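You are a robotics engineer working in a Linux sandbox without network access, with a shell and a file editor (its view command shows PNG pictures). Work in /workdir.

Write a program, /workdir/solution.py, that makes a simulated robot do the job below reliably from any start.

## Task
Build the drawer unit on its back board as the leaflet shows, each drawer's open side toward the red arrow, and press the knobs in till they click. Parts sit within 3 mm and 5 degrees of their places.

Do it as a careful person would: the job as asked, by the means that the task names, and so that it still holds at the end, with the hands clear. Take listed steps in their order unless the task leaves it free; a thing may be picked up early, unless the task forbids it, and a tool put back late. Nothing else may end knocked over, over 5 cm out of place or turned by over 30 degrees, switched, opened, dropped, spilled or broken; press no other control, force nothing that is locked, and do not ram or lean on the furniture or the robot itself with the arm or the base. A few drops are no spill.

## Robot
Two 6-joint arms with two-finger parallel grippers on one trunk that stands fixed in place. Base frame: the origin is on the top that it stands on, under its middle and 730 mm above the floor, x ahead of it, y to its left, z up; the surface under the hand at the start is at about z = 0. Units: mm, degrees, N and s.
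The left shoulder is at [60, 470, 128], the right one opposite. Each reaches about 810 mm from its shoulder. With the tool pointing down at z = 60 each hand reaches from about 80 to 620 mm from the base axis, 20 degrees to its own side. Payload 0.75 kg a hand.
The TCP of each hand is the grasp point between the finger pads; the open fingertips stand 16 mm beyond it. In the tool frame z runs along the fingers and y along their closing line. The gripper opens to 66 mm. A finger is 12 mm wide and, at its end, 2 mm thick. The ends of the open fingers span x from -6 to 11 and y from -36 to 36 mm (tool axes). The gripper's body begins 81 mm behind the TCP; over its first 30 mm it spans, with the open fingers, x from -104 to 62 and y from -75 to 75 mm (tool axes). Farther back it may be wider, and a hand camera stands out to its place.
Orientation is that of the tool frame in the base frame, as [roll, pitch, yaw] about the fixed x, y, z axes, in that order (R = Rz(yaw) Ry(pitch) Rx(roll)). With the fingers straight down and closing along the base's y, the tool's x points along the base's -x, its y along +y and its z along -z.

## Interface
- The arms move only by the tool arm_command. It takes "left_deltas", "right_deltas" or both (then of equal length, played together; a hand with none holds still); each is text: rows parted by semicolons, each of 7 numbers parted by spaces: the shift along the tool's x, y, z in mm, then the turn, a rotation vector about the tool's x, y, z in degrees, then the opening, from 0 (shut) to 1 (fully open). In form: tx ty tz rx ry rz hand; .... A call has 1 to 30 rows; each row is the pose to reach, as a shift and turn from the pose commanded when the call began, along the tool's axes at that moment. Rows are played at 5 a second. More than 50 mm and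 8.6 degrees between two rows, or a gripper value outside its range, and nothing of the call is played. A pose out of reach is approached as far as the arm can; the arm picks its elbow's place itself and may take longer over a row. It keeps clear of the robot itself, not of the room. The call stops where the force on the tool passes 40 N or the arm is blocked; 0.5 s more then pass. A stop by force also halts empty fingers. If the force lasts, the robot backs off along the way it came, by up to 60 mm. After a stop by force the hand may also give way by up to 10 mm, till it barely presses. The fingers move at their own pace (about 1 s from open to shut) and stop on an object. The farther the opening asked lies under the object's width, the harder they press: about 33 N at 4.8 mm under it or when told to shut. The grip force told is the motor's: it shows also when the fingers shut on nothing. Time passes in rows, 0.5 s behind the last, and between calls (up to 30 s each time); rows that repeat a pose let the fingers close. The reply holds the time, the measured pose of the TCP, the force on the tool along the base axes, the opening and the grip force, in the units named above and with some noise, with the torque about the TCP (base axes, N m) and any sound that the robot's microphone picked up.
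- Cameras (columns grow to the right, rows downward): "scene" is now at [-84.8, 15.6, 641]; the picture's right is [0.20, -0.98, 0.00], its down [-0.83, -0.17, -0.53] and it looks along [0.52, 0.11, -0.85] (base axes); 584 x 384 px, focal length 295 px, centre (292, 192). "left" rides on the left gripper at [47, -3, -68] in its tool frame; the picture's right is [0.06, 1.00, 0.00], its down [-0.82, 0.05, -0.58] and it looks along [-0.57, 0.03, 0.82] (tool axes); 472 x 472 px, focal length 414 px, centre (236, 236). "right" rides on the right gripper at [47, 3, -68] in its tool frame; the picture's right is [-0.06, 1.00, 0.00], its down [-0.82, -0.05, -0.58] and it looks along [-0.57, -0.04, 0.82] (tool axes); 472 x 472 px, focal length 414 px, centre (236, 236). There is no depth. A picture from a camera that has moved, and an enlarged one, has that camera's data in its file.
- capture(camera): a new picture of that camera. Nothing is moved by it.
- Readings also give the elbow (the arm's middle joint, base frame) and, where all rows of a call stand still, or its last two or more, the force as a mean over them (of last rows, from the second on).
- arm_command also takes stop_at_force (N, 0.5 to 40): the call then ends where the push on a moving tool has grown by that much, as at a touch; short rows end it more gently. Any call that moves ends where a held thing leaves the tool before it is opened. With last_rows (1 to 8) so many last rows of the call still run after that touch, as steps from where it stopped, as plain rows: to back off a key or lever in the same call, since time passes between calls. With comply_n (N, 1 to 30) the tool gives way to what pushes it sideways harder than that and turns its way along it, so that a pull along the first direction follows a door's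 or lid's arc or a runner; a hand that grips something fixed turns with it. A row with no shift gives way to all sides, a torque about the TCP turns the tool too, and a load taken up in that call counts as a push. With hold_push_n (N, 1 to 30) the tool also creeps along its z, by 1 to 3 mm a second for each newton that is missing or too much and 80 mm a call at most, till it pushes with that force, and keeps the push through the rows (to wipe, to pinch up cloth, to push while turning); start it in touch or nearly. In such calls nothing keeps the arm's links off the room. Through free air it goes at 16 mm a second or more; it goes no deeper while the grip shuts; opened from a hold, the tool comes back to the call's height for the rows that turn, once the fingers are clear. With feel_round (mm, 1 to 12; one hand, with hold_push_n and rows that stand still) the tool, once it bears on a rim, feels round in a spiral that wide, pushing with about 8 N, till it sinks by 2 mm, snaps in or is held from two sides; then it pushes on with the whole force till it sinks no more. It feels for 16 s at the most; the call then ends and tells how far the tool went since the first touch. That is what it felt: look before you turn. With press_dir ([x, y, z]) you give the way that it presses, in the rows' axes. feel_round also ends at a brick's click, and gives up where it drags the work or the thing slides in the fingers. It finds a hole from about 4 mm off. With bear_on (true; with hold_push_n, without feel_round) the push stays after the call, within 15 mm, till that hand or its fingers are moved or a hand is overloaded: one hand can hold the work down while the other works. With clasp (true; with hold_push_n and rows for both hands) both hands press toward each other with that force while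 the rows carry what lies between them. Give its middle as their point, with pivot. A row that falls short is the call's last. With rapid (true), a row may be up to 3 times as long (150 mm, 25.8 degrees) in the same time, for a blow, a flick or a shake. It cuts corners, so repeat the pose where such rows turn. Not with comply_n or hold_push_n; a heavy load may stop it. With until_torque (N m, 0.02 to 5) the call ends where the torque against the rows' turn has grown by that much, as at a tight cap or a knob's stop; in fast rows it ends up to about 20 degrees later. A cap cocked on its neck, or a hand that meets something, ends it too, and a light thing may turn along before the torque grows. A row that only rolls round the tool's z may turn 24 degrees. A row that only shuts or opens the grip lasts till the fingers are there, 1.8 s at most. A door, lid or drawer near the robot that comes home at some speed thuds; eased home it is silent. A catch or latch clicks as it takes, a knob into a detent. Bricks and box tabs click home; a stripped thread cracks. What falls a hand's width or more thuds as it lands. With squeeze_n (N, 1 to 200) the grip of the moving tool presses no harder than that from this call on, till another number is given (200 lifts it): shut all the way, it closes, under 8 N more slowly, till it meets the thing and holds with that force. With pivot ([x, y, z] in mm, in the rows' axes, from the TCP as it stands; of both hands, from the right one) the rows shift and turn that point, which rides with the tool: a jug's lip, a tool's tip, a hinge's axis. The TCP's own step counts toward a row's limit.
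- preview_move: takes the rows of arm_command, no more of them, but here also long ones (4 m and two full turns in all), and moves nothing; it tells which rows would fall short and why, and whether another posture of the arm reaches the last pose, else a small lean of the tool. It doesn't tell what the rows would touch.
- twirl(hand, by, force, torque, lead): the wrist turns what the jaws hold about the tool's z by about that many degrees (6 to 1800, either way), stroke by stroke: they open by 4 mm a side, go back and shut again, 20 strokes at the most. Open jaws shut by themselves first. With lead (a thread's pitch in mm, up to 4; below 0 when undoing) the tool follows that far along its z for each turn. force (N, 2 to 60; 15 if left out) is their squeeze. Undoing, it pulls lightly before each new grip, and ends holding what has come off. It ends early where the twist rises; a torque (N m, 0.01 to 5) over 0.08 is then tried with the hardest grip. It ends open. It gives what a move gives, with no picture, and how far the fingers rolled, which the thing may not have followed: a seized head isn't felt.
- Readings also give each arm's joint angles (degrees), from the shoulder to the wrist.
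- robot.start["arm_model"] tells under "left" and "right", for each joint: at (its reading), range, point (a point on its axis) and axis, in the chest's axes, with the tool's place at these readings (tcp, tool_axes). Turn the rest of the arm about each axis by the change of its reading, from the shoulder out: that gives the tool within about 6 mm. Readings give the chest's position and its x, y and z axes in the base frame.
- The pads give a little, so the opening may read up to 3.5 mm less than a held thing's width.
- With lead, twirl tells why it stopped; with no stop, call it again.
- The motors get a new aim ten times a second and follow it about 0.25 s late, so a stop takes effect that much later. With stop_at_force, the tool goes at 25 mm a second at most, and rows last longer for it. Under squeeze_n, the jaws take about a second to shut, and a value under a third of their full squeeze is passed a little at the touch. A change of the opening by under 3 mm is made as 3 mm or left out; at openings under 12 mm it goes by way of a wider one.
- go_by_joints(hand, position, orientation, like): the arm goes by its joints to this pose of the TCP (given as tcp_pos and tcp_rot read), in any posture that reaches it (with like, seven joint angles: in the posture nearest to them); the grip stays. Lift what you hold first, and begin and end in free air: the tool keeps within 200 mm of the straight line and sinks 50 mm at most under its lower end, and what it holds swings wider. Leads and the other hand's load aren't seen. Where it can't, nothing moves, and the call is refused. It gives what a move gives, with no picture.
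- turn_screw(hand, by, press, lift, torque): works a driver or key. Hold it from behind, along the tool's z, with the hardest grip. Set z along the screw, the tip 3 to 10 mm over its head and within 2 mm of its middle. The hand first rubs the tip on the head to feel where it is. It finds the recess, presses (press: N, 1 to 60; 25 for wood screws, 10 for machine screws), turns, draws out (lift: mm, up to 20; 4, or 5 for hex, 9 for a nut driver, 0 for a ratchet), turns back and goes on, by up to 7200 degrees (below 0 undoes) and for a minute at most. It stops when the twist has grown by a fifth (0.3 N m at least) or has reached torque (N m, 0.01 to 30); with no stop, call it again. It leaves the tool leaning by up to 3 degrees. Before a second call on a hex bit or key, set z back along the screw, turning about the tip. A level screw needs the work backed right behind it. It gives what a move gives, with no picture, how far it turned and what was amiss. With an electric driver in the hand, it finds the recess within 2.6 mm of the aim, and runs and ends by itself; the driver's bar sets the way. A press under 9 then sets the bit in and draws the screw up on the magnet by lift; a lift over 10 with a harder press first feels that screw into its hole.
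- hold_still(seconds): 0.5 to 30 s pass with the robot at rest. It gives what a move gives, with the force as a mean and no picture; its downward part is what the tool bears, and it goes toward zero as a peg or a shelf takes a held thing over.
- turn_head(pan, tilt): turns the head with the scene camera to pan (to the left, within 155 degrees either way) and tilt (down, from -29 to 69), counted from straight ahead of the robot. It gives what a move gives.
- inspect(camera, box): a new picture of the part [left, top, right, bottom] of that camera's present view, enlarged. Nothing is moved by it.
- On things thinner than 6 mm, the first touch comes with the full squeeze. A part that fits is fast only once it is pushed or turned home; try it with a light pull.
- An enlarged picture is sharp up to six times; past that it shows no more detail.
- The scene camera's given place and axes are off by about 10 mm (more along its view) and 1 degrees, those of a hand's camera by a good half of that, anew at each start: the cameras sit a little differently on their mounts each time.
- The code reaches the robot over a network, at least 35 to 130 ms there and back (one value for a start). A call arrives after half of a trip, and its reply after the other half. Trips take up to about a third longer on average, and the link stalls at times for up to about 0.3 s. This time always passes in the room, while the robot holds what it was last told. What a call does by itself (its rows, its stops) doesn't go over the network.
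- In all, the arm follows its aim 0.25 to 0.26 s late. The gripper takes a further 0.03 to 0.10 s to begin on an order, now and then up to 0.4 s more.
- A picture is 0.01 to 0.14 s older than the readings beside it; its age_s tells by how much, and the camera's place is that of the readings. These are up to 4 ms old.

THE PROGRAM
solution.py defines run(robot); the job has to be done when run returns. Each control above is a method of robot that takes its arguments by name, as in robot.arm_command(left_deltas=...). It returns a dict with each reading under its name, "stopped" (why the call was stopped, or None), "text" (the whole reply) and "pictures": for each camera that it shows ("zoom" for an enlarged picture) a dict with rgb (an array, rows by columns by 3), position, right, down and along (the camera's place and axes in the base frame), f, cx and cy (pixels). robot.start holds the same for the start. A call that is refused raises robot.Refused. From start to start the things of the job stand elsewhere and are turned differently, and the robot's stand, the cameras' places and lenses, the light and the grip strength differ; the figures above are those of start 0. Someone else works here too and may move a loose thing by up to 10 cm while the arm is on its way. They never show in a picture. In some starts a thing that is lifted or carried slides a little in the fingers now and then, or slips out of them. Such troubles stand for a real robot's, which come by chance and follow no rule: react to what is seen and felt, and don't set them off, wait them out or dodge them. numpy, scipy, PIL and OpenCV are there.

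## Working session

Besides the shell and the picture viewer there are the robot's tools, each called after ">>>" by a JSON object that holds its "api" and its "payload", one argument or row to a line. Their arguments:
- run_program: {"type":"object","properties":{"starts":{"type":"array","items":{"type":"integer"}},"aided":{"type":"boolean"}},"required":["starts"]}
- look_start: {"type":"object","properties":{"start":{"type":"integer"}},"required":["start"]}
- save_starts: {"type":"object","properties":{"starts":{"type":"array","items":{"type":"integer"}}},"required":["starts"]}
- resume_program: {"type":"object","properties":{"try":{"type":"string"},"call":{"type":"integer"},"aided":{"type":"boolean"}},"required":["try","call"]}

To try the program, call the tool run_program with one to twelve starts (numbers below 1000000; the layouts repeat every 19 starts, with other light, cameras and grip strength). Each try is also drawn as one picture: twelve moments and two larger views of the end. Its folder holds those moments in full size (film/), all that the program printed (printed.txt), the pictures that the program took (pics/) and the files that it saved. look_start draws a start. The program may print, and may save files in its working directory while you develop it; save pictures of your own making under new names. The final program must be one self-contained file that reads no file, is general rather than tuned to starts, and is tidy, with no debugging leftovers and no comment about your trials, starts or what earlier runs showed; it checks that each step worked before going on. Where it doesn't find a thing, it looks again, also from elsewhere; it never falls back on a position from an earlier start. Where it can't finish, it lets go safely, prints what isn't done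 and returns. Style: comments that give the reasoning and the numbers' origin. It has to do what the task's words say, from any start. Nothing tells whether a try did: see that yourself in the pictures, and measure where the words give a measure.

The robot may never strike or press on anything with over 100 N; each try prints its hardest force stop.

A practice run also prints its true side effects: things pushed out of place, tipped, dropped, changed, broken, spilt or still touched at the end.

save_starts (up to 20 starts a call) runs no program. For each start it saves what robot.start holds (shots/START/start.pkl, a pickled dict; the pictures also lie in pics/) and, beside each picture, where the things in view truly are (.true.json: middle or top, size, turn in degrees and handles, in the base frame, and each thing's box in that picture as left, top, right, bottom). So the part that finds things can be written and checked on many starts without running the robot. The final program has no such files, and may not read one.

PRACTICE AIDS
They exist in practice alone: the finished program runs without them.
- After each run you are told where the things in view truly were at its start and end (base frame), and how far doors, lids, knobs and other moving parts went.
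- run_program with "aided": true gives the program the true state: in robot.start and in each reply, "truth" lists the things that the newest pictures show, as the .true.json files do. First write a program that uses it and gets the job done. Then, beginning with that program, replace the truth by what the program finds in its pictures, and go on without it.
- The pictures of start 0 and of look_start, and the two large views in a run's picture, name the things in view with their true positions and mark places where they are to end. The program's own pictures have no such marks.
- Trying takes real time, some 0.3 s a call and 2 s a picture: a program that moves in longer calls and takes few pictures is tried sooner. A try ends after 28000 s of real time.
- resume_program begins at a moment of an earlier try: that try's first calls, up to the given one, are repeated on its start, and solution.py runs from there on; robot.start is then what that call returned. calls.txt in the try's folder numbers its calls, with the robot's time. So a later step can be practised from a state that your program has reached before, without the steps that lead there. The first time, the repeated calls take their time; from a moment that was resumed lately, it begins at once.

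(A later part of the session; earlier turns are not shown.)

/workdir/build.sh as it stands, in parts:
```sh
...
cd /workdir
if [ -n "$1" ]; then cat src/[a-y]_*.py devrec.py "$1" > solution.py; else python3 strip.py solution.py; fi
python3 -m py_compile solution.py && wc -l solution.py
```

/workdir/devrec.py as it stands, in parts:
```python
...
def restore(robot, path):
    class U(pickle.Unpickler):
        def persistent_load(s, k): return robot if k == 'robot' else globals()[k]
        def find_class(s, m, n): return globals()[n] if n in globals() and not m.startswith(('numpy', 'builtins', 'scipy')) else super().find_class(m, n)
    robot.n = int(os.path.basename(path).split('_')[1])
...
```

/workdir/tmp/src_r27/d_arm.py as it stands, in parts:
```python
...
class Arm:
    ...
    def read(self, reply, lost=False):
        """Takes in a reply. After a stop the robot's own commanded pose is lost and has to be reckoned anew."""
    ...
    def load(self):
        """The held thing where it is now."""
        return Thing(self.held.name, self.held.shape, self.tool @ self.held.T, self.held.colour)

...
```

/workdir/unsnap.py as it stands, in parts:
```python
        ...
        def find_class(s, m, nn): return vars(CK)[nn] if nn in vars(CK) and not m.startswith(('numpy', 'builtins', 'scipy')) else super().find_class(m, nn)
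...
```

```bash
cd /workdir; python3 dg.py 027 2>&1 | cut -c200- | grep -v '^$' | head -20; echo; awk '/checkpoint s11/,0' runs/027_start60/notes.txt | cut -c1-200 | head -90
```

```text
5) i.P | K:none draw | K(r22) i.P
 | K(r50) i.P | K(r45) i.P | K(r15) i.P | K(r15) i.P | K(r>)
(r50) i.P | K(r45) i.P | K(r40) i.P | K(r40) i.P | K(r15>) | K(r40) i.ppP | K(r20>) | K(r45) i.P
. | D(l40) i.. | K(l45) i.F0+ i.P | K(r15) i.P | K(r25) i.P | K(r14>) | K(l45) i.F0+ i.P | K(r>) | K(l45)
K(r40) i.P | K(r45) i.P | K(r40) i.P | K(r1>) | K(l45) i.P | K(r14>) | K(l45) i.P | K(r25) i.P
i.P | K(r39) i.P | K(r1>) | K(l40) i.P | K(r20>) | K(r40) i.P | K(r20>)

checkpoint s11 after call 600 t 1058.60
plan drawer dark 224.53 ('right', array([354.2 , -62.01,  27.63]), 14, 47, array([215. , -26. ,  29.5])) t 1058.60 call 600
  measure ['drawer'] [58] [164] [ 0.01  0.    0.29  0.01  0.03 -0.    2.08 -0.02 -0.11 -0.06 -0.38 -0.42] -7
  measure ['drawer'] [161] [161] [ 0.02 -0.23  0.28  0.04  0.04  0.03  2.02  2.5  -0.23 -0.12 -0.56 -0.38] 15
  at grip [ 1.09  0.02  1.42  0.08  0.07 -0.17]
  width 40.10
TROUBLE the fingers didn't close on the drawer t 1076.30 call 605 
again unit 0.80 [-0.   -0.01  0.    0.    0.   -0.07]
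again drawer 0.21 [ 0.45 -2.63 -1.56 -3.25 -0.1  -0.77]
  fallen 0 [46, 45, 44, 44, 16, 15, 15, 15, 5, 5, 5, 4]
found drawer [371.95 -72.72  26.96] 88.41 dark
drawers [(array([372., -73.]), -80, 'dark')]
plan drawer dark 232.78 ('right', array([371.95, -72.72,  26.96]), 2, 47, array([193.  , -31.89,  29.5 ])) t 1112.00 call 614
  measure ['drawer'] [96] [204] [ 0.03  0.1  -0.1  -0.02  0.02  0.01 -0.69  1.16  0.31 -0.25  0.45 -0.2 ] -10
  measure ['drawer'] [198] [206] [-0.01  0.15  0.37 -0.03 -0.04  0.02  2.64  1.65 -0.15 -0.15  0.01 -0.12] 22
  at grip [ 0.44 -0.4  -0.16 -0.01 -0.08  0.  ]
  width 40.80
TROUBLE the fingers didn't close on the drawer t 1122.30 call 618 
again unit 0.81 [0. 0. 0. 0. 0. 0.]
again drawer 0.24 [ 0.03  2.64 -1.39 -0.93 -0.   -0.03]
  fallen 0 [39, 39, 38, 38, 6, 5, 5, -4, -7]
found drawer [393.08 -70.41  27.5 ] 88.40 dark
drawers [(array([393., -70.]), -80, 'dark')]
plan drawer dark 243.88 ('right', array([393.08, -70.41,  27.5 ]), 2, 47, array([215. , -26. ,  29.5])) t 1159.80 call 627
  measure ['drawer'] [0] [129] [0. 0. 0. 0. 0. 0. 0. 0. 0. 0. 0. 0.] -17
  measure ['drawer'] [129] [129] [ 0.01 -0.22  0.37  0.03  0.03  0.03  2.6   2.49 -0.1  -0.03  0.27  0.13] 11
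  at grip [-0.27 -0.1   0.72  0.04  0.06 -0.  ]
  width 40.80
TROUBLE the fingers didn't close on the drawer t 1170.10 call 631 
again unit 0.80 [-0.01 -0.    0.    0.    0.   -0.  ]
again drawer 0.25 [ 0.03  1.29 -1.04  1.07  0.    0.04]
  fallen 0 [35, 33, 33, 32, 32, 1, -1, -1, -5, -6, -7, -7]
found drawer [410.61 -66.86  28.04] 88.01 dark
drawers [(array([411., -67.]), -79, 'dark')]
plan drawer dark 250.59 ('right', array([410.61, -66.86,  28.04]), 2, 47, array([193.  , -31.89,  29.5 ])) t 1204.30 call 640
  measure ['drawer'] [73] [199] [-0.22 -0.31  0.04  0.07  0.05 -0.04  0.28 -3.47 -2.44  0.4   5.83  0.92] -19
  measure ['drawer'] [201] [208] [-0.04  0.26  0.36 -0.04 -0.05  0.03  2.53  2.84 -0.47 -0.35 -0.56  0.26] 22
  at grip [ 2.3   1.62  0.36 -0.18  0.08  0.12]
  width 42.90
TROUBLE the fingers didn't close on the drawer t 1214.30 call 644 
again unit 0.80 [0.01 0.   0.   0.   0.   0.  ]
again drawer 0.78 [-0.03 -4.7   0.99 -0.54  0.   -0.01]
drawers [(array([409., -67.]), -72, 'dark')]
plan drawer dark 264.44 ('right', array([408.69, -66.95,  30.56]), 1, 47, array([215. , -26. ,  29.5])) t 1223.10 call 649
  measure ['drawer'] [34] [140] [ 0.02  0.    0.09 -0.    0.01  0.    0.64 -0.   -0.24  0.02  0.02  0.11] -9
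  measure ['drawer'] [34] [139] [ 0.02 -0.    0.09 -0.    0.01 -0.    0.64  0.   -0.23 -0.09  0.02  0.24] -8
  measure ['drawer'] [150] [153] [-0.06 -0.01 -0.08  0.   -0.04  0.01 -0.55  0.09  0.72  0.31  1.18 -0.14] 8
  measure ['drawer'] [92] [123] [ 0.   -0.02  0.04  0.   -0.    0.01  0.25  0.25  0.    0.3   0.29  0.1 ] -3
  measure ['drawer'] [90] [175] [-0.01 -0.02 -0.02  0.   -0.01  0.01 -0.15  0.24  0.12  0.3   0.35  0.07] -17
  measure ['drawer'] [84] [115] [ 0.   -0.04  0.06  0.01  0.    0.01  0.45  0.48  0.    0.31  0.24  0.19] -6
  at grip [-0.88  0.54 -0.06 -0.03 -0.14 -0.04]
  width 42.60
TROUBLE the fingers didn't close on the drawer t 1234.00 call 653 
again unit 0.80 [-0.01 -0.    0.    0.    0.   -0.  ]
again drawer 0.15 [ 0.03  2.91 -0.85  5.46  0.01  0.25]
  fallen 0 [28, 28, 0, -1, -9]
found drawer [444.25 -56.87  27.95] 88.10 dark
drawers [(array([444., -57.]), -76, 'dark')]
plan drawer dark inf None t 1270.20 call 662
TROUBLE no drawer is within reach t 1270.20 call 662 
again unit 0.81 [ 0.01  0.    0.    0.    0.   -0.  ]
again drawer 0.81 [-0.   -0.05  0.1  -0.02 -0.   -0.  ]
drawers [(array([444., -57.]), -76, 'dark')]
plan drawer dark inf None t 1270.20 call 664
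TROUBLE no drawer is within reach t 1270.20 call 664 
```

View /workdir/runs/027_start60/film.png

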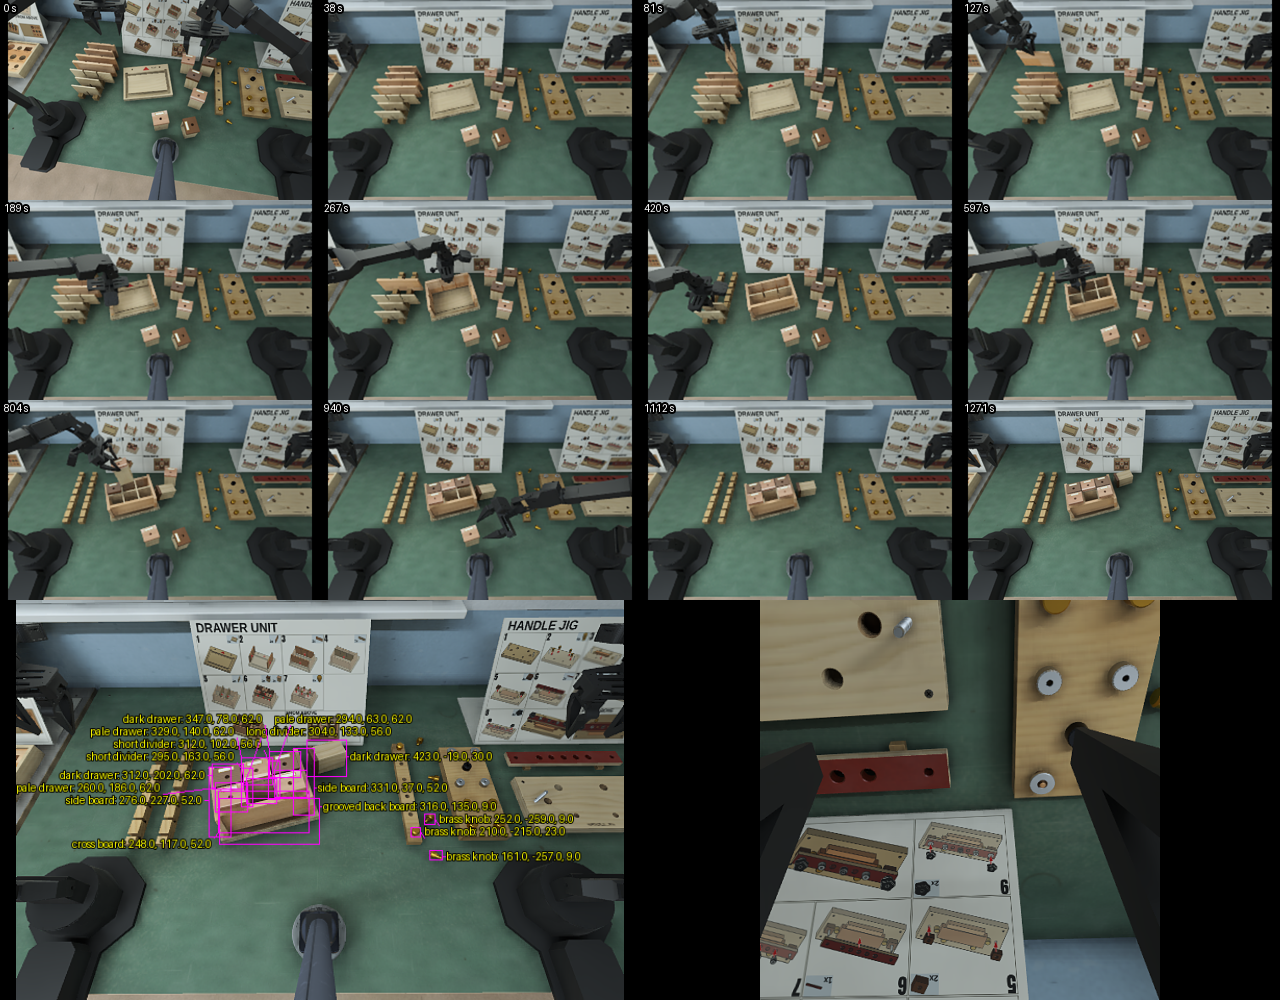

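```bash
cd /workdir; for s in 56 62 69 74; do echo == $s; grep -n -B9 "TROUBLE the fingers didn't close on the knob" runs/027_start$s/notes.txt | grep -E "plan|at grip|width|TROUBLE|knob \[" | cut -c1-200; done; echo; awk '/TROUBLE the fingers didn.t close on the knob/,0' runs/027_start74/notes.txt | cut -c1-220 | head -80
```

```text
== 56
1119-plan knob None 65.11 ('right', array([ 275.32, -296.46,    9.06]), 20, 12, array([203.74, -41.5 ,   9.  ])) t 1394.00 call 667
1126-  at grip [ 0.45  0.05 -0.74 -0.29  0.23  0.23]
1127-  width 6.60
1128:TROUBLE the fingers didn't close on the knob t 1434.90 call 672 
1133-plan knob None 65.32 ('right', array([ 275.79, -297.89,    9.  ]), 20, 12, array([203.74, -41.5 ,   9.  ])) t 1445.70 call 680
1140-  at grip [ 0.39  0.58 -0.48 -0.15 -0.08  0.12]
1141-  width 6.70
1142:TROUBLE the fingers didn't close on the knob t 1478.30 call 684 
== 62
1122-plan knob None 55.10 ('right', array([ 284.43, -282.08,    9.02]), 0, 12, array([208.5 , -23.74,   9.  ])) t 1344.80 call 708
1129-  at grip [-0.94 -0.76 -0.93  0.11 -0.16 -0.19]
1130-  width 6.80
1131:TROUBLE the fingers didn't close on the knob t 1384.00 call 712 
1135-  knob [ 282.94 -281.3     9.05] [-0.69 -0.73 -0.  ] 0.91
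1136-plan knob None 59.10 ('right', array([ 282.94, -281.3 ,    9.05]), 0, 12, array([208.5 , -23.74,   9.  ])) t 1394.70 call 720
1139-  at grip [ 0.34 -0.5   0.27 -0.02 -0.07  0.1 ]
1140-  width 6.80
1141:TROUBLE the fingers didn't close on the knob t 1427.70 call 724 
== 69
1506-plan knob None 64.70 ('right', array([ 464.07, -164.98,    8.92]), 20, 12, array([203.74, -41.5 ,   9.  ])) t 1630.70 call 863
1513-  at grip [-0.25 -0.27 -1.22  0.18 -0.3   0.01]
1514-  width 6.80
1515:TROUBLE the fingers didn't close on the knob t 1677.80 call 870 
1519-  knob [ 462.63 -162.49    8.82] [-0.73  0.68  0.01] 0.79
1520-plan knob None 65.35 ('right', array([ 462.63, -162.49,    8.82]), 20, 12, array([203.74, -41.5 ,   9.  ])) t 1692.60 call 878
1523-  at grip [ 1.77  0.84 -0.72 -0.07  0.25 -0.14]
1524-  width 6.80
1525:TROUBLE the fingers didn't close on the knob t 1712.00 call 882 
1530-plan knob None 64.89 ('right', array([ 462.14, -160.92,    8.92]), 20, 12, array([203.74, -41.5 ,   9.  ])) t 1724.50 call 890
1537-  at grip [ 0.26  1.66 -0.84 -0.29  0.02  0.11]
1538-  width 6.80
1539:TROUBLE the fingers didn't close on the knob t 1745.60 call 894 
== 74
1186-plan knob None 68.15 ('right', array([ 313.91, -254.84,    8.87]), 20, 12, array([215., -22.,   9.])) t 1506.60 call 740
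1189-  at grip [ 0.26 -0.72 -0.53 -0.   -0.07 -0.26]
1190-  width 6.70
1191:TROUBLE the fingers didn't close on the knob t 1543.40 call 744 
1195-  knob [ 311.75 -257.29    9.  ] [-0.72  0.69  0.  ] 0.82
1196-plan knob None 68.20 ('right', array([ 311.75, -257.29,    9.  ]), 20, 12, array([215., -22.,   9.])) t 1556.80 call 754
1199-  at grip [-0.32 -0.87 -2.1   0.24 -0.12  0.07]
1200-  width 6.20
1201:TROUBLE the fingers didn't close on the knob t 1588.20 call 758 

TROUBLE the fingers didn't close on the knob t 1543.40 call 744 
again unit 0.64 [ 0.11 -0.2   0.    0.    0.   -0.08]
drawers []
brass [[296.0, -244.0], [295.0, -243.0], [228.0, -252.0], [338.0, -251.0], [448.0, -250.0]]
  knob [ 311.75 -257.29    9.  ] [-0.72  0.69  0.  ] 0.82
plan knob None 68.20 ('right', array([ 311.75, -257.29,    9.  ]), 20, 12, array([215., -22.,   9.])) t 1556.80 call 754
  measure ['knob'] [125] [152] [-0.05 -0.02 -0.3   0.01 -0.    0.   -0.3   0.35  0.85  0.09 -0.62] 25
  measure ['knob'] [133] [149] [-0.07 -0.02  0.02  0.02 -0.01 -0.    0.02  0.36  1.17 -0.18  0.32] 35
  at grip [-0.32 -0.87 -2.1   0.24 -0.12  0.07]
  width 6.20
TROUBLE the fingers didn't close on the knob t 1588.20 call 758 
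again unit 0.64 [-0.01 -0.03  0.    0.    0.    0.02]
drawers []
brass [[294.0, -246.0], [293.0, -245.0], [248.0, 343.0], [228.0, -252.0], [338.0, -251.0], [448.0, -250.0]]
  knob [ 309.3  -259.84    8.96] [-0.72  0.69  0.  ] 0.83
plan knob None 65.30 ('right', array([ 309.3 , -259.84,    8.96]), 20, 12, array([208.5 , -23.74,   9.  ])) t 1601.10 call 768
  measure ['knob'] [127] [152] [ 0.02  0.01 -0.12  0.01  0.01 -0.   -0.12  0.12  0.44 -0.38  0.5 ] 30
  measure ['knob'] [128] [153] [ 0.02  0.01 -0.11  0.01  0.01 -0.   -0.11  0.12  0.43 -0.36  0.57] 30
  measure ['knob'] [128] [153] [ 0.02  0.01 -0.11  0.01  0.01 -0.   -0.11  0.12  0.43 -0.36  0.56] 30
  measure ['knob'] [59] [162] [ 0.04  0.03 -0.22 -0.01 -0.03 -0.   -0.23  0.59  0.37 -1.32 -3.99] -34
  measure ['knob'] [55] [151] [-0.03 -0.   -1.05  0.    0.02  0.02 -1.05 -0.11  0.18  7.06  2.16] -33
  measure ['knob'] [44] [152] [-0.05  0.08 -0.82 -0.01  0.1   0.01 -0.82  1.35 -0.23  4.53 12.47] -48
  at grip [-0.7   1.15 -0.84 -0.13 -0.03 -0.04]
  width 9.40
TROUBLE the knob isn't in the hand as it should be t 1637.30 call 774 
again unit 0.64 [-0.02 -0.02  0.    0.    0.    0.01]
drawers []
brass [[248.0, 343.0], [228.0, -252.0], [338.0, -251.0], [448.0, -250.0], [310.0, -260.0], [420.0, -260.0], [200.0, -260.0], [310.0, -150.0], [310.0, -370.0]]
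plan knob None inf None t 1694.80 call 799
draw out inf
TROUBLE no knob is to be seen t 1694.80 call 799 
again unit 0.64 [-0.   -0.03  0.    0.    0.    0.02]
drawers []
brass [[299.0, -465.0], [248.0, 343.0], [228.0, -252.0], [338.0, -251.0], [448.0, -250.0], [310.0, -260.0], [420.0, -260.0], [200.0, -260.0], [310.0, -150.0], [310.0, -370.0]]
plan knob None inf None t 1767.80 call 827
draw out inf
TROUBLE no knob is to be seen t 1767.80 call 827 
again unit 0.64 [-0.   -0.02  0.    0.    0.    0.01]
drawers []
brass [[299.0, -465.0], [373.0, 414.0], [248.0, 342.0], [228.0, -252.0], [338.0, -251.0], [448.0, -250.0], [310.0, -260.0], [420.0, -260.0], [200.0, -260.0], [310.0, -150.0], [310.0, -370.0]]
plan knob None inf None t 1837.40 call 857
draw out inf
TROUBLE no knob is to be seen t 1837.40 call 857 
again unit 0.63 [-0.   -0.02  0.    0.    0.   -0.01]
drawers []
brass [[299.0, -465.0], [248.0, 342.0], [228.0, -252.0], [338.0, -251.0], [448.0, -250.0], [310.0, -260.0], [420.0, -260.0], [200.0, -260.0], [310.0, -150.0], [310.0, -370.0]]
plan knob None inf None t 1908.00 call 885
draw out inf
TROUBLE no knob is to be seen t 1908.00 call 885 
```

View /workdir/runs/027_start74/film.png

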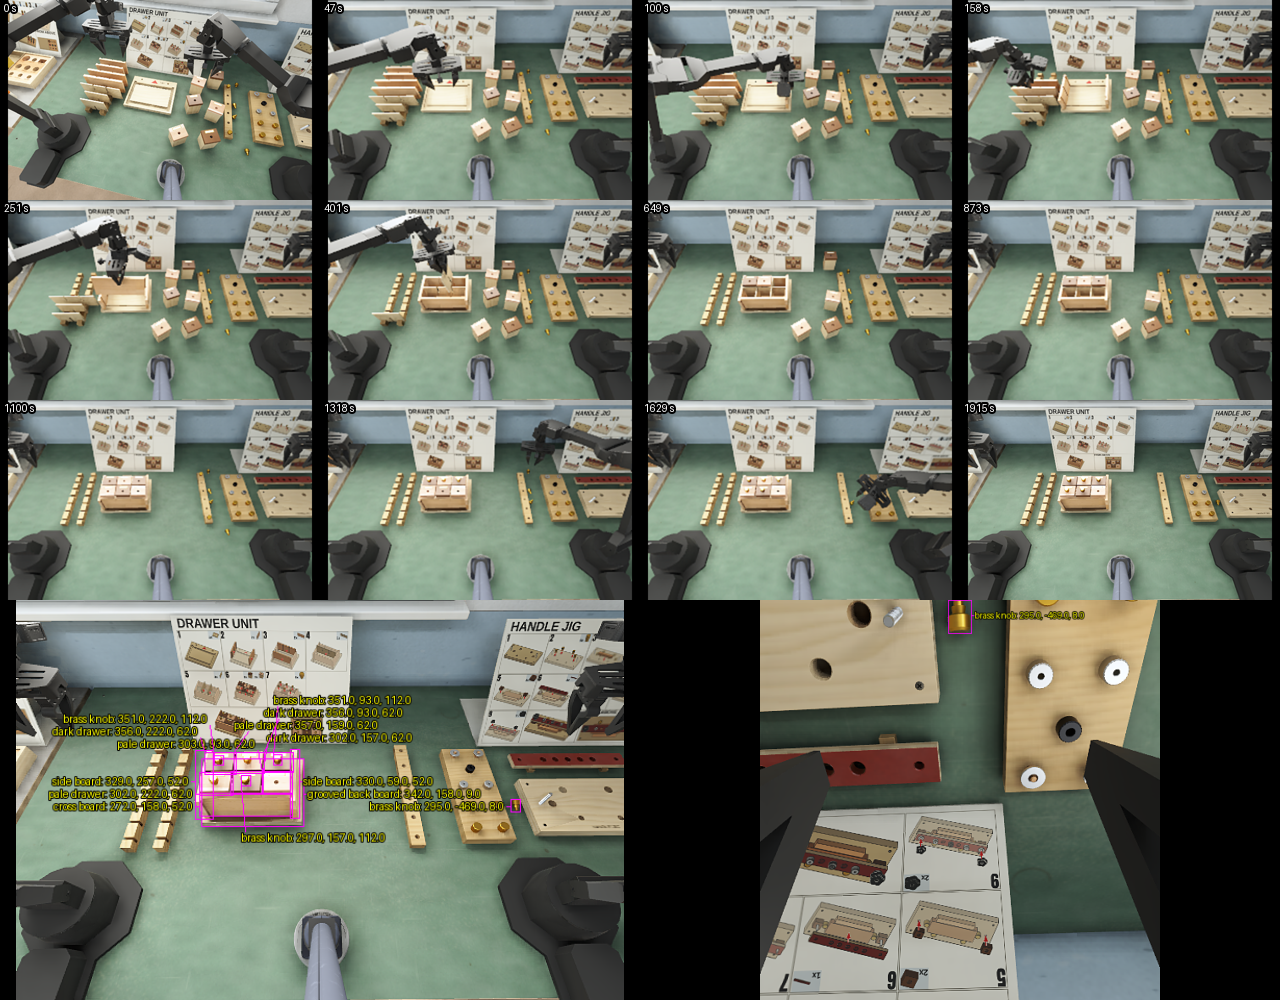

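```bash
cd /workdir; python3 - <<'EOF'
import pickle
L=pickle.load(open('runs/027_start74/calls.pkl','rb'))
for n,name,k,r in L:
    if 768<=n<=782: print(n,name,r.get('right_grip_width'),r.get('right_tcp_pos'),r.get('stopped'),r.get('heard'))
EOF
grep -n -B8 -A6 "a drawer isn't where it was" runs/027_start74/notes.txt | cut -c1-200 | head -75
```

```text
768 capture None None None None
769 arm_command 24.1 [287.8, -270.0, 67.3] None None
770 capture None None None None
771 arm_command 24.2 [300.0, -260.9, 23.0] None None
772 arm_command 9.4 [300.3, -260.4, 23.2] None None
773 arm_command 6.7 [299.8, -259.9, 45.1] None None
774 arm_command 6.7 [296.0, -255.8, 172.9] None None
775 arm_command 6.7 [301.2, -465.5, 263.4] None None
776 inspect None None None None
777 inspect None None None None
778 inspect None None None None
779 inspect None None None None
780 inspect None None None None
781 arm_command 6.7 [300.7, -465.6, 263.0] None None
782 capture None None None None
590-checkpoint s8 after call 356 t 597.60
591-plan drawer dark 32.40 ('right', array([ 474.48, -141.68,    0.  ]), 60, 51, False) t 597.60 call 356
592-  measure ['drawer'] [41] [338] [-0.21  0.01  0.21  0.03 -0.    0.07  0.41 -0.47  1.52] -57
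593-  measure ['drawer'] [48] [324] [ 0.13  0.01 -0.29 -0.04  0.   -0.06 -4.12 -0.52  0.73] -52
594-  measure ['drawer'] [30] [314] [ 0.13 -0.01 -0.18 -0.01  0.02 -0.05 -1.5   0.62 -2.84] -63
595-  measure ['drawer'] [45] [325] [-0.38  0.01  0.38  0.01 -0.05  0.04  0.93 -0.53  1.41] -58
596-  measure ['drawer'] [44] [358] [ 0.47  0.01 -0.48 -0.06  0.09 -0.09 -1.18 -0.4  -0.09] -69
597-  measure ['drawer'] [25] [325] [-0.15  0.01  0.1   0.   -0.04 -0.02 -0.94 -0.23 -2.74] -64
598:TROUBLE a drawer isn't where it was t 610.70 call 359 
599-again unit 0.86 [-0.21  0.18  0.    0.    0.   -0.04]
600-  fallen 0 [81, 80, 80, 80, 80, 80, 4, 4, 4]
601-  shade 0.41
602-found drawer [ 540.85 -159.81    0.  ] 0.10 dark
603-again drawer 0.95 [0.02 0.12 0.   0.   0.   0.3 ]
604-again drawer 0.95 [ 0.14 -0.    0.    0.    0.    0.19]
--
606-drawers [(array([ 155., -125.]), -68, 'dark'), (array([143.,  -5.]), -58, 'pale'), (array([ 285., -144.]), -103, 'pale'), (array([ 541., -160.]), -90, 'dark')]
607-plan drawer dark 32.40 ('right', array([ 540.85, -159.81,    0.  ]), 60, 51, False) t 648.80 call 370
608-  measure ['drawer'] [42] [227] [-0.44  0.01 -0.39  0.06 -0.07 -0.11  0.06  0.55  0.23] -37
609-  measure ['drawer'] [92] [216] [-1.7  -0.04 -1.46  0.02 -0.7  -0.03  1.46 -1.79 -0.89] -19
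610-  measure ['drawer'] [58] [204] [ 0.26 -0.01  0.15 -0.06  0.16  0.11 -1.98  0.07  1.69] -37
611-  measure ['drawer'] [100] [253] [-0.24 -0.05 -0.1   0.15  0.49 -0.2   2.36 -2.92  5.74] -24
612-  measure ['drawer'] [79] [255] [-0.61 -0.07 -0.63  0.31  0.5  -0.46 -2.56 -2.52  6.41] -38
613-  measure ['drawer'] [78] [203] [-0.72 -0.1  -0.57  0.1   0.04 -0.05  2.04 -4.47 12.29] -18
614:TROUBLE a drawer isn't where it was t 656.00 call 372 
615-again unit 0.84 [ 0.01  0.    0.    0.    0.   -0.01]
616-  fallen 0 [84, 84, 84, 84, 84, 84, 84, 6, 6, 6, 6]
617-  shade 0.41
618-found drawer [ 541.07 -160.      0.  ] 0.23 dark
619-again drawer 0.94 [-0. -0.  0.  0.  0.  0.]
620-again drawer 0.94 [ 0. -0.  0.  0.  0. -0.]
--
622-drawers [(array([ 155., -125.]), -68, 'dark'), (array([143.,  -5.]), -58, 'pale'), (array([ 285., -144.]), -103, 'pale'), (array([ 541., -160.]), -90, 'dark')]
623-plan drawer dark 32.40 ('right', array([ 541.07, -160.  ,    0.  ]), 60, 51, False) t 692.70 call 383
624-  measure ['drawer'] [41] [221] [-0.52  0.   -0.44  0.09 -0.04 -0.15  0.99  0.09  0.96] -37
625-  measure ['drawer'] [87] [226] [-0.93 -0.04 -0.66  0.26 -0.85 -0.43  4.63 -1.99  1.13] -26
626-  measure ['drawer'] [84] [232] [ 0.13 -0.05 -0.02  0.16  0.24 -0.22 -3.59 -1.35  4.27] -30
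627-  measure ['drawer'] [89] [215] [-0.47 -0.08 -0.33  0.13  0.34 -0.11  2.34 -3.71  9.93] -18
628-  measure ['drawer'] [95] [265] [ 0.95 -0.06  1.24  0.07  0.01 -0.01  8.54 -4.43  9.9 ] -31
629-  measure ['drawer'] [70] [205] [ 0.06 -0.08 -0.13  0.06  0.2  -0.03 -4.38 -3.44  6.3 ] -32
630:TROUBLE a drawer isn't where it was t 699.90 call 385 
631-again unit 0.84 [ 0.02 -0.    0.    0.    0.    0.  ]
632-  fallen 0 [87, 87, 87, 87, 87, 87, 9, 9, 9]
633-  shade 0.41
634-found drawer [ 541.08 -159.99    0.  ] 0.20 dark
635-again drawer 0.94 [ 0.    0.    0.    0.    0.   -0.01]
636-again drawer 0.95 [-0. -0.  0.  0.  0.  0.]
--
638-drawers [(array([ 155., -125.]), -68, 'dark'), (array([143.,  -5.]), -58, 'pale'), (array([ 285., -144.]), -103, 'pale'), (array([ 541., -160.]), -90, 'dark')]
639-plan drawer dark 32.40 ('right', array([ 541.08, -159.99,    0.  ]), 60, 51, False) t 737.50 call 396
640-  measure ['drawer'] [47] [220] [-0.49  0.   -0.49  0.13 -0.02 -0.22 -1.19  0.03  0.31] -33
641-  measure ['drawer'] [113] [214] [-1.73 -0.04 -1.55  0.05 -0.75 -0.1   0.35 -1.84 -2.31] -11
642-  measure ['drawer'] [69] [215] [-1.38  0.04 -1.6   0.03  0.59 -0.12 -8.04  3.23 -6.27] -35
643-  measure ['drawer'] [64] [264] [-0.14 -0.09  0.02  0.47  0.16 -0.69  2.6  -4.66 10.23] -47
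644-  measure ['drawer'] [98] [271] [ 0.09 -0.1   0.24  0.12  0.2  -0.1   2.77 -5.09 10.02] -27
645-  measure ['drawer'] [99] [262] [-0.06 -0.13  0.27  0.14  0.09 -0.08  7.48 -6.13 15.86] -24
646:TROUBLE a drawer isn't where it was t 745.00 call 398 
647-again unit 0.84 [ 0.  0.  0.  0.  0. -0.]
648-  fallen 0 [84, 84, 84, 84, 84, 84, 8, 7]
649-  shade 0.40
650-found drawer [ 540.93 -159.95    0.  ] 0.23 dark
651-again drawer 0.94 [ 0.   -0.    0.    0.    0.    0.01]
652-again drawer 0.95 [-0.01  0.    0.    0.    0.   -0.04]
```

```bash
cd /workdir; for s in 56 59 60; do echo == $s; grep -B8 -A8 "a drawer isn't where it was" runs/027_start$s/notes.txt | cut -c1-170 | grep -vE "^again unit"; done; cat rv.py
```

```text
== 56
checkpoint s10 after call 430 t 720.40
plan drawer dark 65.63 ('right', array([ 464.53, -101.32,    0.  ]), 30, 51, array([215.,   0.,   0.])) t 720.40 call 430
  measure ['drawer'] [20] [295] [ 0.11 -0.    0.28  0.01  0.03 -0.   -0.27  0.03  1.44] -62
  measure ['drawer'] [37] [306] [-1.04 -0.02 -3.38  0.11 -0.45 -0.01 -7.59 -1.51 11.49] -57
  measure ['drawer'] [50] [307] [-0.4   0.   -1.21  0.05 -0.07 -0.03 -1.84  0.31  0.64] -58
  measure ['drawer'] [35] [310] [ 0.21 -0.    0.57 -0.    0.02  0.01  0.12 -0.09  1.24] -61
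  measure ['drawer'] [53] [307] [-0.25  0.   -0.69  0.02 -0.1  -0.01 -0.25  0.07  0.51] -57
  measure ['drawer'] [55] [302] [-0.12 -0.01 -0.29  0.05 -0.03 -0.02  0.31 -0.53  0.82] -59
TROUBLE a drawer isn't where it was t 763.70 call 434 
  fallen 0 [78, 78, 78, 78, 78, 77, 10]
  shade 0.38
found drawer [420.78 -56.86   0.  ] 0.10 dark
again drawer 0.97 [ 0.01  0.    0.    0.    0.   -0.  ]
drawers [(array([ 340., -155.]), -65, 'pale'), (array([421., -57.]), -100, 'dark')]
plan drawer dark 41.94 ('left', array([420.78, -56.86,   0.  ]), 30, 51, False) t 798.00 call 443
  measure ['drawer'] [74] [214] [-0.48  0.02  1.41 -0.04 -0.12 -0.02 -1.65  0.87 -0.17] -23
== 59
checkpoint s7 after call 367 t 630.20
plan drawer pale 18.17 ('left', array([422.48,   5.3 ,   0.  ]), 20, 51, False) t 630.20 call 367
  measure ['drawer'] [39] [304] [-0.14 -0.02 -0.57  0.   -0.05 -0.01 -0.21  0.87 -2.23] -54
  measure ['drawer'] [38] [309] [-0.1  -0.04 -0.39  0.03 -0.01 -0.02 -0.3   1.53 -2.28] -54
  measure ['drawer'] [78] [319] [ 0.31 -0.01  1.49 -0.1   0.02  0.04 -1.31  0.32  0.76] -57
  measure ['drawer'] [92] [314] [ 0.27 -0.01  1.31 -0.11  0.12  0.04 -1.2   0.68  1.21] -48
  measure ['drawer'] [59] [320] [ 0.38  0.01  1.81  0.06  0.   -0.04 -1.55 -0.34 -4.69] -59
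  measure ['drawer'] [66] [309] [ 0.28  0.    1.32 -0.05  0.03  0.01 -1.23 -0.08 -2.45] -53
TROUBLE a drawer isn't where it was t 636.40 call 369 
  fallen 0 [79, 79, 3, 3]
  shade 0.97
found drawer [428.84  67.37   0.  ] 0.05 pale
again drawer 0.99 [ 0.04  0.13  0.    0.    0.   -0.05]
again drawer 0.97 [ 0.24  0.14  0.    0.    0.   -0.32]
again drawer 0.88 [ 0.03  0.    0.    0.    0.   -0.05]
again drawer 0.94 [-0.08  0.05  0.    0.    0.    0.21]
== 60
checkpoint s10 after call 516 t 921.60
plan drawer pale 43.70 ('right', array([114.1,  35.6,   0. ]), 60, 51, False) t 921.60 call 516
  measure ['drawer'] [60] [220] [-0.3  -0.01 -0.49 -0.17 -0.71  0.32 -5.6  -0.25  2.29] -30
  measure ['drawer'] [44] [211] [ 1.96  0.16  1.41 -0.2  -0.11  0.23 -8.81  7.18 -9.09] -39
  measure ['drawer'] [104] [239] [-0.5   0.03 -0.48 -0.01  0.31  0.   -0.63  1.22 -1.79] -26
  measure ['drawer'] [88] [232] [-0.27  0.03 -0.18  0.31  0.09 -0.56  1.68  1.   -1.55] -29
  measure ['drawer'] [120] [234] [-0.55  0.   -0.48  0.09  0.42 -0.13  0.33  0.11  1.85] -18
  measure ['drawer'] [95] [277] [ 0.67  0.01  0.56 -0.03 -0.41  0.06 -0.76  0.59  0.45] -33
TROUBLE a drawer isn't where it was t 940.30 call 520 
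  fallen 0 [30, 30, 30, 30, 30, 30, 30, 11, 9, 8, 8, 8]
  shade 0.94
found drawer [114.19  35.95   0.  ] 0.27 pale
again drawer 0.88 [ 0.04 -0.18 -0.16 -0.06 -0.   -0.01]
drawers [(array([354., -62.]), -74, 'dark'), (array([114.,  36.]), -71, 'pale')]
plan drawer pale 43.61 ('right', array([114.19,  35.95,   0.  ]), 60, 51, False) t 951.10 call 526
  measure ['drawer'] [64] [214] [-0.15 -0.   -0.43 -0.02 -0.14  0.04 -7.23 -0.17  1.22] -28
# replays steps from a checkpoint and keeps the views of each measure
from ck import *
def measures(run,ck,maxn=999,steps=1):
    job=load(run,ck); out=[]; views=[]
    hv,sv,me=job.hand_view,job.scene_view,job.measure
    job.hand_view=lambda a:(views.append(hv(a)),views[-1])[1]
    job.scene_view=lambda *a,**k:(views.append(sv(*a,**k)),views[-1])[1]
    def measure(arm,loose=(),**k):
        views.clear(); r=me(arm,loose,**k); views[0].T=arm.tool@arm.mount
        out.append((job.robot.log[job.robot.k-1][0],list(views),[Thing(t.name,t.shape,t.T) for t,_ in loose]+([arm.load] if arm.held else []),arm.blinds))
        if len(out)>=maxn: raise KeyboardInterrupt
        return r
    job.measure=measure; job.robot.n=0
    try:
        for _ in range(steps): job.persist(job.next_step)
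    except (KeyboardInterrupt,Trouble,AssertionError,IndexError) as e: print(repr(e))
    return job,out
if __name__=='__main__':
    quiet()
    job,out=measures('runs/'+sys.argv[1],sys.argv[2],max(map(int,sys.argv[3].split(',')))+1)
    print([o[0] for o in out])
    show([(v,out[k][2],out[k][3]) for k in map(int,sys.argv[3].split(',')) for v in out[k][1]],cols=int(sys.argv[4]) if len(sys.argv)>4 else 2,size=int(sys.argv[5]) if len(sys.argv)>5 else 700)
```

```bash
cd /workdir; export OMP_NUM_THREADS=1 OPENBLAS_NUM_THREADS=1; cat dv.py | head -70; cat snap.py unsnap.py; SRC=tmp/src_r27 timeout 500 python3 rv.py 027_start74 s8 1,4
```

```text
# offline helpers
import glob,pickle,json,sys,time
import os
for f in sorted(glob.glob(os.environ.get('SRC','/workdir/src')+'/[a-y]_*.py')): exec(compile(open(f).read(),f,'exec'))
np.set_printoptions(suppress=True,linewidth=170,precision=2)
def loadpic(f):
    f=f[:-4] if f.endswith('.png') else f
    j=json.load(open(f+'.json')); j['rgb']=cv2.imread(f+'.png')[:,:,::-1].copy(); return j
def overlay(view,items,scale=2,others=(),cam=None):
    im=cv2.resize(view.rgb.astype(np.uint8),None,fx=scale,fy=scale,interpolation=cv2.INTER_CUBIC)
    cam=view.T if cam is None else cam
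    for k,t in enumerate(items):
        p,a=visible_edges(view,cam,t.shape,t.T,[o for o in [*items,*others] if o is not t],2)
        for u in view.pixels(apply(inv(cam)@t.T,p))*scale:
            cv2.circle(im,(int((u[0]-.5)*16),int((u[1]-.5)*16)),10,[(255,0,0),(0,255,255),(0,80,255),(255,0,255)][k%4],-1,cv2.LINE_AA,4)
    return im
def sheet(ims,cols,path='/workdir/tmp/a.png'):
    h=max(i.shape[0] for i in ims);w=max(i.shape[1] for i in ims); M=np.zeros((h*((len(ims)+cols-1)//cols),w*cols,3),np.uint8)
    for k,i in enumerate(ims): M[(k//cols)*h:(k//cols)*h+i.shape[0],(k%cols)*w:(k%cols)*w+i.shape[1]]=i
    cv2.imwrite(path,M[:,:,::-1])
def picfiles(folder): return sorted((f for f in glob.glob(folder+'/pics/*.png') if '/000_' not in f),key=lambda f:int(f.split('/')[-1].split('_')[0]))
class Replay:
    """Gives back the replies of a run, whatever is asked."""
    class Refused(Exception): pass
    def __init__(s,folder):
        s.folder=folder; s.log=pickle.load(open(folder+'/calls.pkl','rb')); s.k=0
        n=int(folder.rstrip('/').split('start')[-1])
        if os.path.exists(folder+'/start.pkl'): s.start=pickle.load(open(folder+'/start.pkl','rb'))
        else: s.start=pickle.load(open(f'/workdir/shots/{n}/start.pkl','rb'))
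        s.files=picfiles(folder); s.p=0
    def __getattr__(s,name):
        def g(**k):
            n,nm,kk,r=s.log[s.k]; s.k+=1; assert nm==name,(n,nm,name)
            r=dict(r)
            if name in('capture','inspect'):
                r['pictures']={kk['camera'] if name=='capture' else 'zoom':loadpic(s.files[s.p])}; s.p+=1
            return r
        return g
import os
def note(*a):
    print(*[('%.2f' % x if isinstance(x, float) else x) for x in a])
def pics_at(folder,calls,size=420,cols=4,kinds=('capture','inspect')):
    """A sheet of the last pictures taken at or before these calls."""
    log=pickle.load(open(folder+'/calls.pkl','rb')); files=picfiles(folder)
    taken=[(c[0],c[1],f) for c,f in zip([c for c in log if c[1] in('capture','inspect')],files)]; ims=[]
    for n in calls:
        for kind in kinds:
            m,_,f=[t for t in taken if t[0]<=n and t[1]==kind][-1]
            im=cv2.imread(f)[:,:,::-1]; s=size/max(im.shape[:2]); im=np.ascontiguousarray(cv2.resize(im,None,fx=s,fy=s,interpolation=cv2.INTER_AREA if s<1 else cv2.INTER_CUBIC))
            cv2.putText(im,'%s:%d'%(folder[-3:],m),(5,20),0,0.6,(255,0,0),2); ims.append(im)
    return ims
# SRC=old python3 snap.py RUN CK : replays one step and saves the state before each measure in tmp/snaps/
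from ck import *
import ck as CK
quiet()
run,name=sys.argv[1:3]
job=load('runs/'+run,name); os.makedirs('tmp/snaps',exist_ok=True); me=job.measure; cwd=os.getcwd()
def measure(arm,loose=(),**k):
    r=job.robot; n=r.log[r.k][0]; del job.measure
    names = {id(v): kk for kk, v in vars(CK).items() if isinstance(v, (Shape, Kind))}
    class P(pickle.Pickler):
        def persistent_id(s, o): return 'robot' if o is r else names.get(id(o))
        def reducer_override(s, o):
            if isinstance(o, View):
                d = dict(o.__dict__); d['maps'] = {}; d['rgb'] = d['rgb'].astype(np.uint8)
                return (_mkview, (d,))
            return NotImplemented
    with open('tmp/snaps/%s_%d.pkl'%(run,n),'wb') as f: P(f).dump((job,arm,loose,k))
    job.measure=measure
    return me(arm,loose,**k)
from ck import _mkview
job.measure=measure; job.robot.n=0
try:
    for _ in range(int(sys.argv[3]) if len(sys.argv)>3 else 1): job.persist(job.next_step)
except (KeyboardInterrupt,Trouble,AssertionError,IndexError) as e: print(repr(e))
from ck import *
import ck as CK, dv
_logs={}
def unsnap(f):
    run,n=os.path.basename(f)[:-4].rsplit('_',1); n=int(n)
    if run not in _logs: _logs[run]=Replay('runs/'+run)
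    r=_logs[run]; r.t=0; r.n=n
    class U(pickle.Unpickler):
        def persistent_load(s, k): return r if k == 'robot' else vars(CK)[k]
        def find_class(s, m, nn): return vars(CK)[nn] if nn in vars(CK) and not m.startswith(('numpy', 'builtins', 'scipy')) else super().find_class(m, nn)
    job,arm,loose,k=U(open(f,'rb')).load()
    r.k=[i for i,c in enumerate(r.log) if c[0]>=n][0]; r.p=sum(c[1] in('capture','inspect') for c in r.log[:r.k])
    return job,arm,loose,k
if __name__=='__main__':
    ims=[]
    for f in sys.argv[1:]:
        job,arm,loose,k=unsnap(f)
        if not loose or not k.get('scene',True): continue
        dv.note=lambda *a: print('     ',*a[1:]) if a[0]=='  shifted' else None
        before=arm.tool; t=time.time(); hv=job.hand_view; vs=[]; job.hand_view=lambda a:(vs.append(hv(a)),vs[-1])[1]
        ok=job.measure(arm,loose,**k); print(f[10:],ok,arm.tool[:3,3]-before[:3,3],'%.1fs'%(time.time()-t))
        vs[0].T=arm.tool@arm.mount; ims.append((vs[0],[t for t,_ in loose]+([arm.load] if arm.held else []),arm.blinds))
    show(ims[:6])Traceback (most recent call last):
  File "/workdir/rv.py", line 20, in <module>
    job,out=measures('runs/'+sys.argv[1],sys.argv[2],max(map(int,sys.argv[3].split(',')))+1)
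            ~~~~~~~~^^^^^^^^^^^^^^^^^^^^^^^^^^^^^^^^^^^^^^^^^^^^^^^^^^^^^^^^^^^^^^^^^^^^^^^^
  File "/workdir/rv.py", line 4, in measures
    job=load(run,ck); out=[]; views=[]
  File "/workdir/ck.py", line 8, in load
    job=restore(r,f); r.k=[i for i,c in enumerate(r.log) if c[0]>r.n][0] if r.log[-1][0]>r.n else len(r.log)
  File "<string>", line 47, in restore
  File "<string>", line 45, in find_class
AttributeError: Can't get attribute 'Refused' on <module '__main__' from '/workdir/rv.py'>
```

```bash
cd /workdir; export OMP_NUM_THREADS=1 OPENBLAS_NUM_THREADS=1; python3 - <<'EOF'
s=open('devrec.py').read()
s=s.replace("def find_class(s, m, n): return globals()[n] if","def find_class(s, m, n): return robot.Refused if n == 'Refused' else globals()[n] if")
open('devrec.py','w').write(s)
s=open('unsnap.py').read()
s=s.replace("def find_class(s, m, nn): return vars(CK)[nn] if","def find_class(s, m, nn): return r.Refused if nn=='Refused' else vars(CK)[nn] if")
open('unsnap.py','w').write(s)
EOF
SRC=tmp/src_r27 timeout 500 python3 rv.py 027_start74 s8 1,4
```

```text
KeyboardInterrupt()
[359, 372, 385, 398, 411]
```

View /workdir/tmp/a.png

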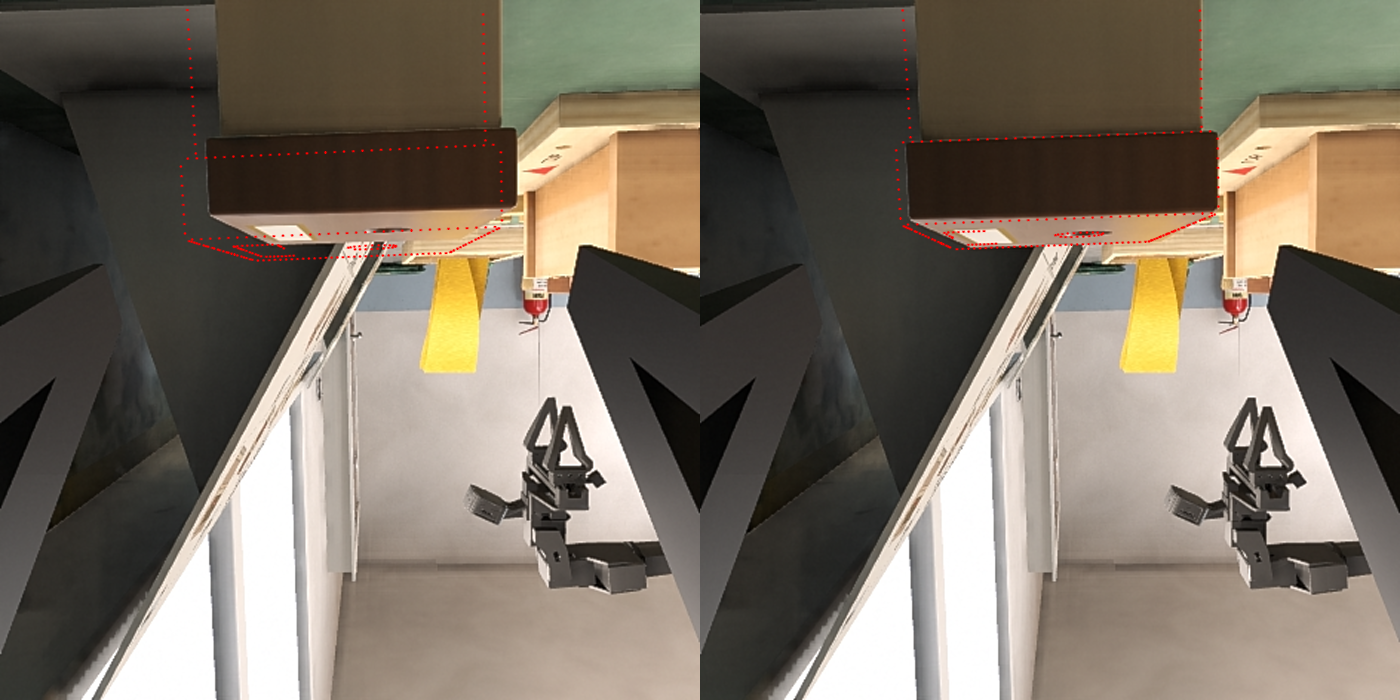

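```bash
cd /workdir; export OMP_NUM_THREADS=1 OPENBLAS_NUM_THREADS=1; rm -rf tmp/snaps_old; mv tmp/snaps tmp/snaps_old; (SRC=tmp/src_r27 timeout 500 python3 snap.py 027_start74 s8 &  SRC=tmp/src_r27 timeout 500 python3 snap.py 027_start60 s10; wait); ls tmp/snaps; grep -n "grip.width\|holds(" src/*.py | cut -c1-190
```

```text
027_start60_520.pkl
027_start60_529.pkl
027_start60_534.pkl
027_start60_537.pkl
027_start60_540.pkl
027_start60_543.pkl
027_start60_546.pkl
027_start60_549.pkl
027_start60_552.pkl
027_start60_557.pkl
027_start60_560.pkl
027_start60_563.pkl
027_start60_566.pkl
027_start60_569.pkl
027_start60_574.pkl
027_start60_577.pkl
027_start60_580.pkl
027_start60_583.pkl
027_start60_586.pkl
027_start60_589.pkl
027_start60_592.pkl
027_start60_595.pkl
027_start60_599.pkl
027_start74_359.pkl
027_start74_372.pkl
027_start74_385.pkl
027_start74_398.pkl
027_start74_411.pkl
027_start74_416.pkl
027_start74_419.pkl
027_start74_422.pkl
027_start74_425.pkl
027_start74_428.pkl
027_start74_433.pkl
027_start74_436.pkl
027_start74_439.pkl
027_start74_442.pkl
027_start74_445.pkl
027_start74_448.pkl
027_start74_451.pkl
027_start74_454.pkl
027_start74_458.pkl
src/d_arm.py:146:        self.force, self.opening = np.array(reply[key + "contact_force"]), reply[key + "grip_width"]
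src/g_kinds.py:37:    return [Grip(cost + 0.6 * abs(cock) + 0.15 * abs(tilt) + 0.05 * x, grip.T, grip.width, grip.opening + 0.4 * abs(cock), cock)
src/i_plan.py:61:        return max(effort, self.effort(arm, [self.lifted(arm, kind.shape, tool @ inv(grip.T), grip.T)], grip.width))
src/i_plan.py:71:                    end = cheapest([end, (cost + self.effort(arm, [last, drawn_back(last)], grip.width + 8), drop)])
src/i_plan.py:80:                    ways.append((end[0] + cost + self.effort(arm, tools, grip.width), place, corner, end[1]))
src/i_plan.py:145:        best, grip = (np.inf, None), grip._replace(opening=min(grip.opening, grip.width + 12), cock=0)
src/j_job.py:37:        if not self.holds(way.arm) and not (way.grip.cock and way.arm.opening > way.grip.width):
src/j_job.py:52:        if not self.holds(arm) or not self.measure(arm, scene=arm.held.shape is not KNOB):
src/j_job.py:68:    def holds(self, arm):
src/j_job.py:69:        return -4 < arm.opening - self.taken.grip.width < 2        # the pads give by up to 3.5 mm
src/j_job.py:72:        self.grip(arm, min(self.taken.grip.width + 9, FULL_OPENING), rows=4)
src/j_job.py:82:        grip = self.taken.grip._replace(T=inv(held.T), opening=min(self.taken.grip.width + 9, FULL_OPENING), cock=0)
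src/j_job.py:112:            if not self.holds(arm) or not self.measure(arm, [(self.named("rack")[0], (0,) * 6)]):
src/j_job.py:132:            note('draw', self.strain(self.unit.T), way.cost, way.arm and (way.arm.side, to_step(inv(way.T) @ way.spot), way.grip.width, way.grip.T[:3, 3]))
src/j_job.py:190:                 way.grip.width, way.spot is not None and way.spot[:3, 3]), 't', self.robot.t, 'call', self.robot.n)
src/j_job.py:235:        if not self.holds(arm) or not self.measure_unit(arm, pressed=pressed):
src/j_job.py:440:            if arm.held and not self.holds(arm):
```

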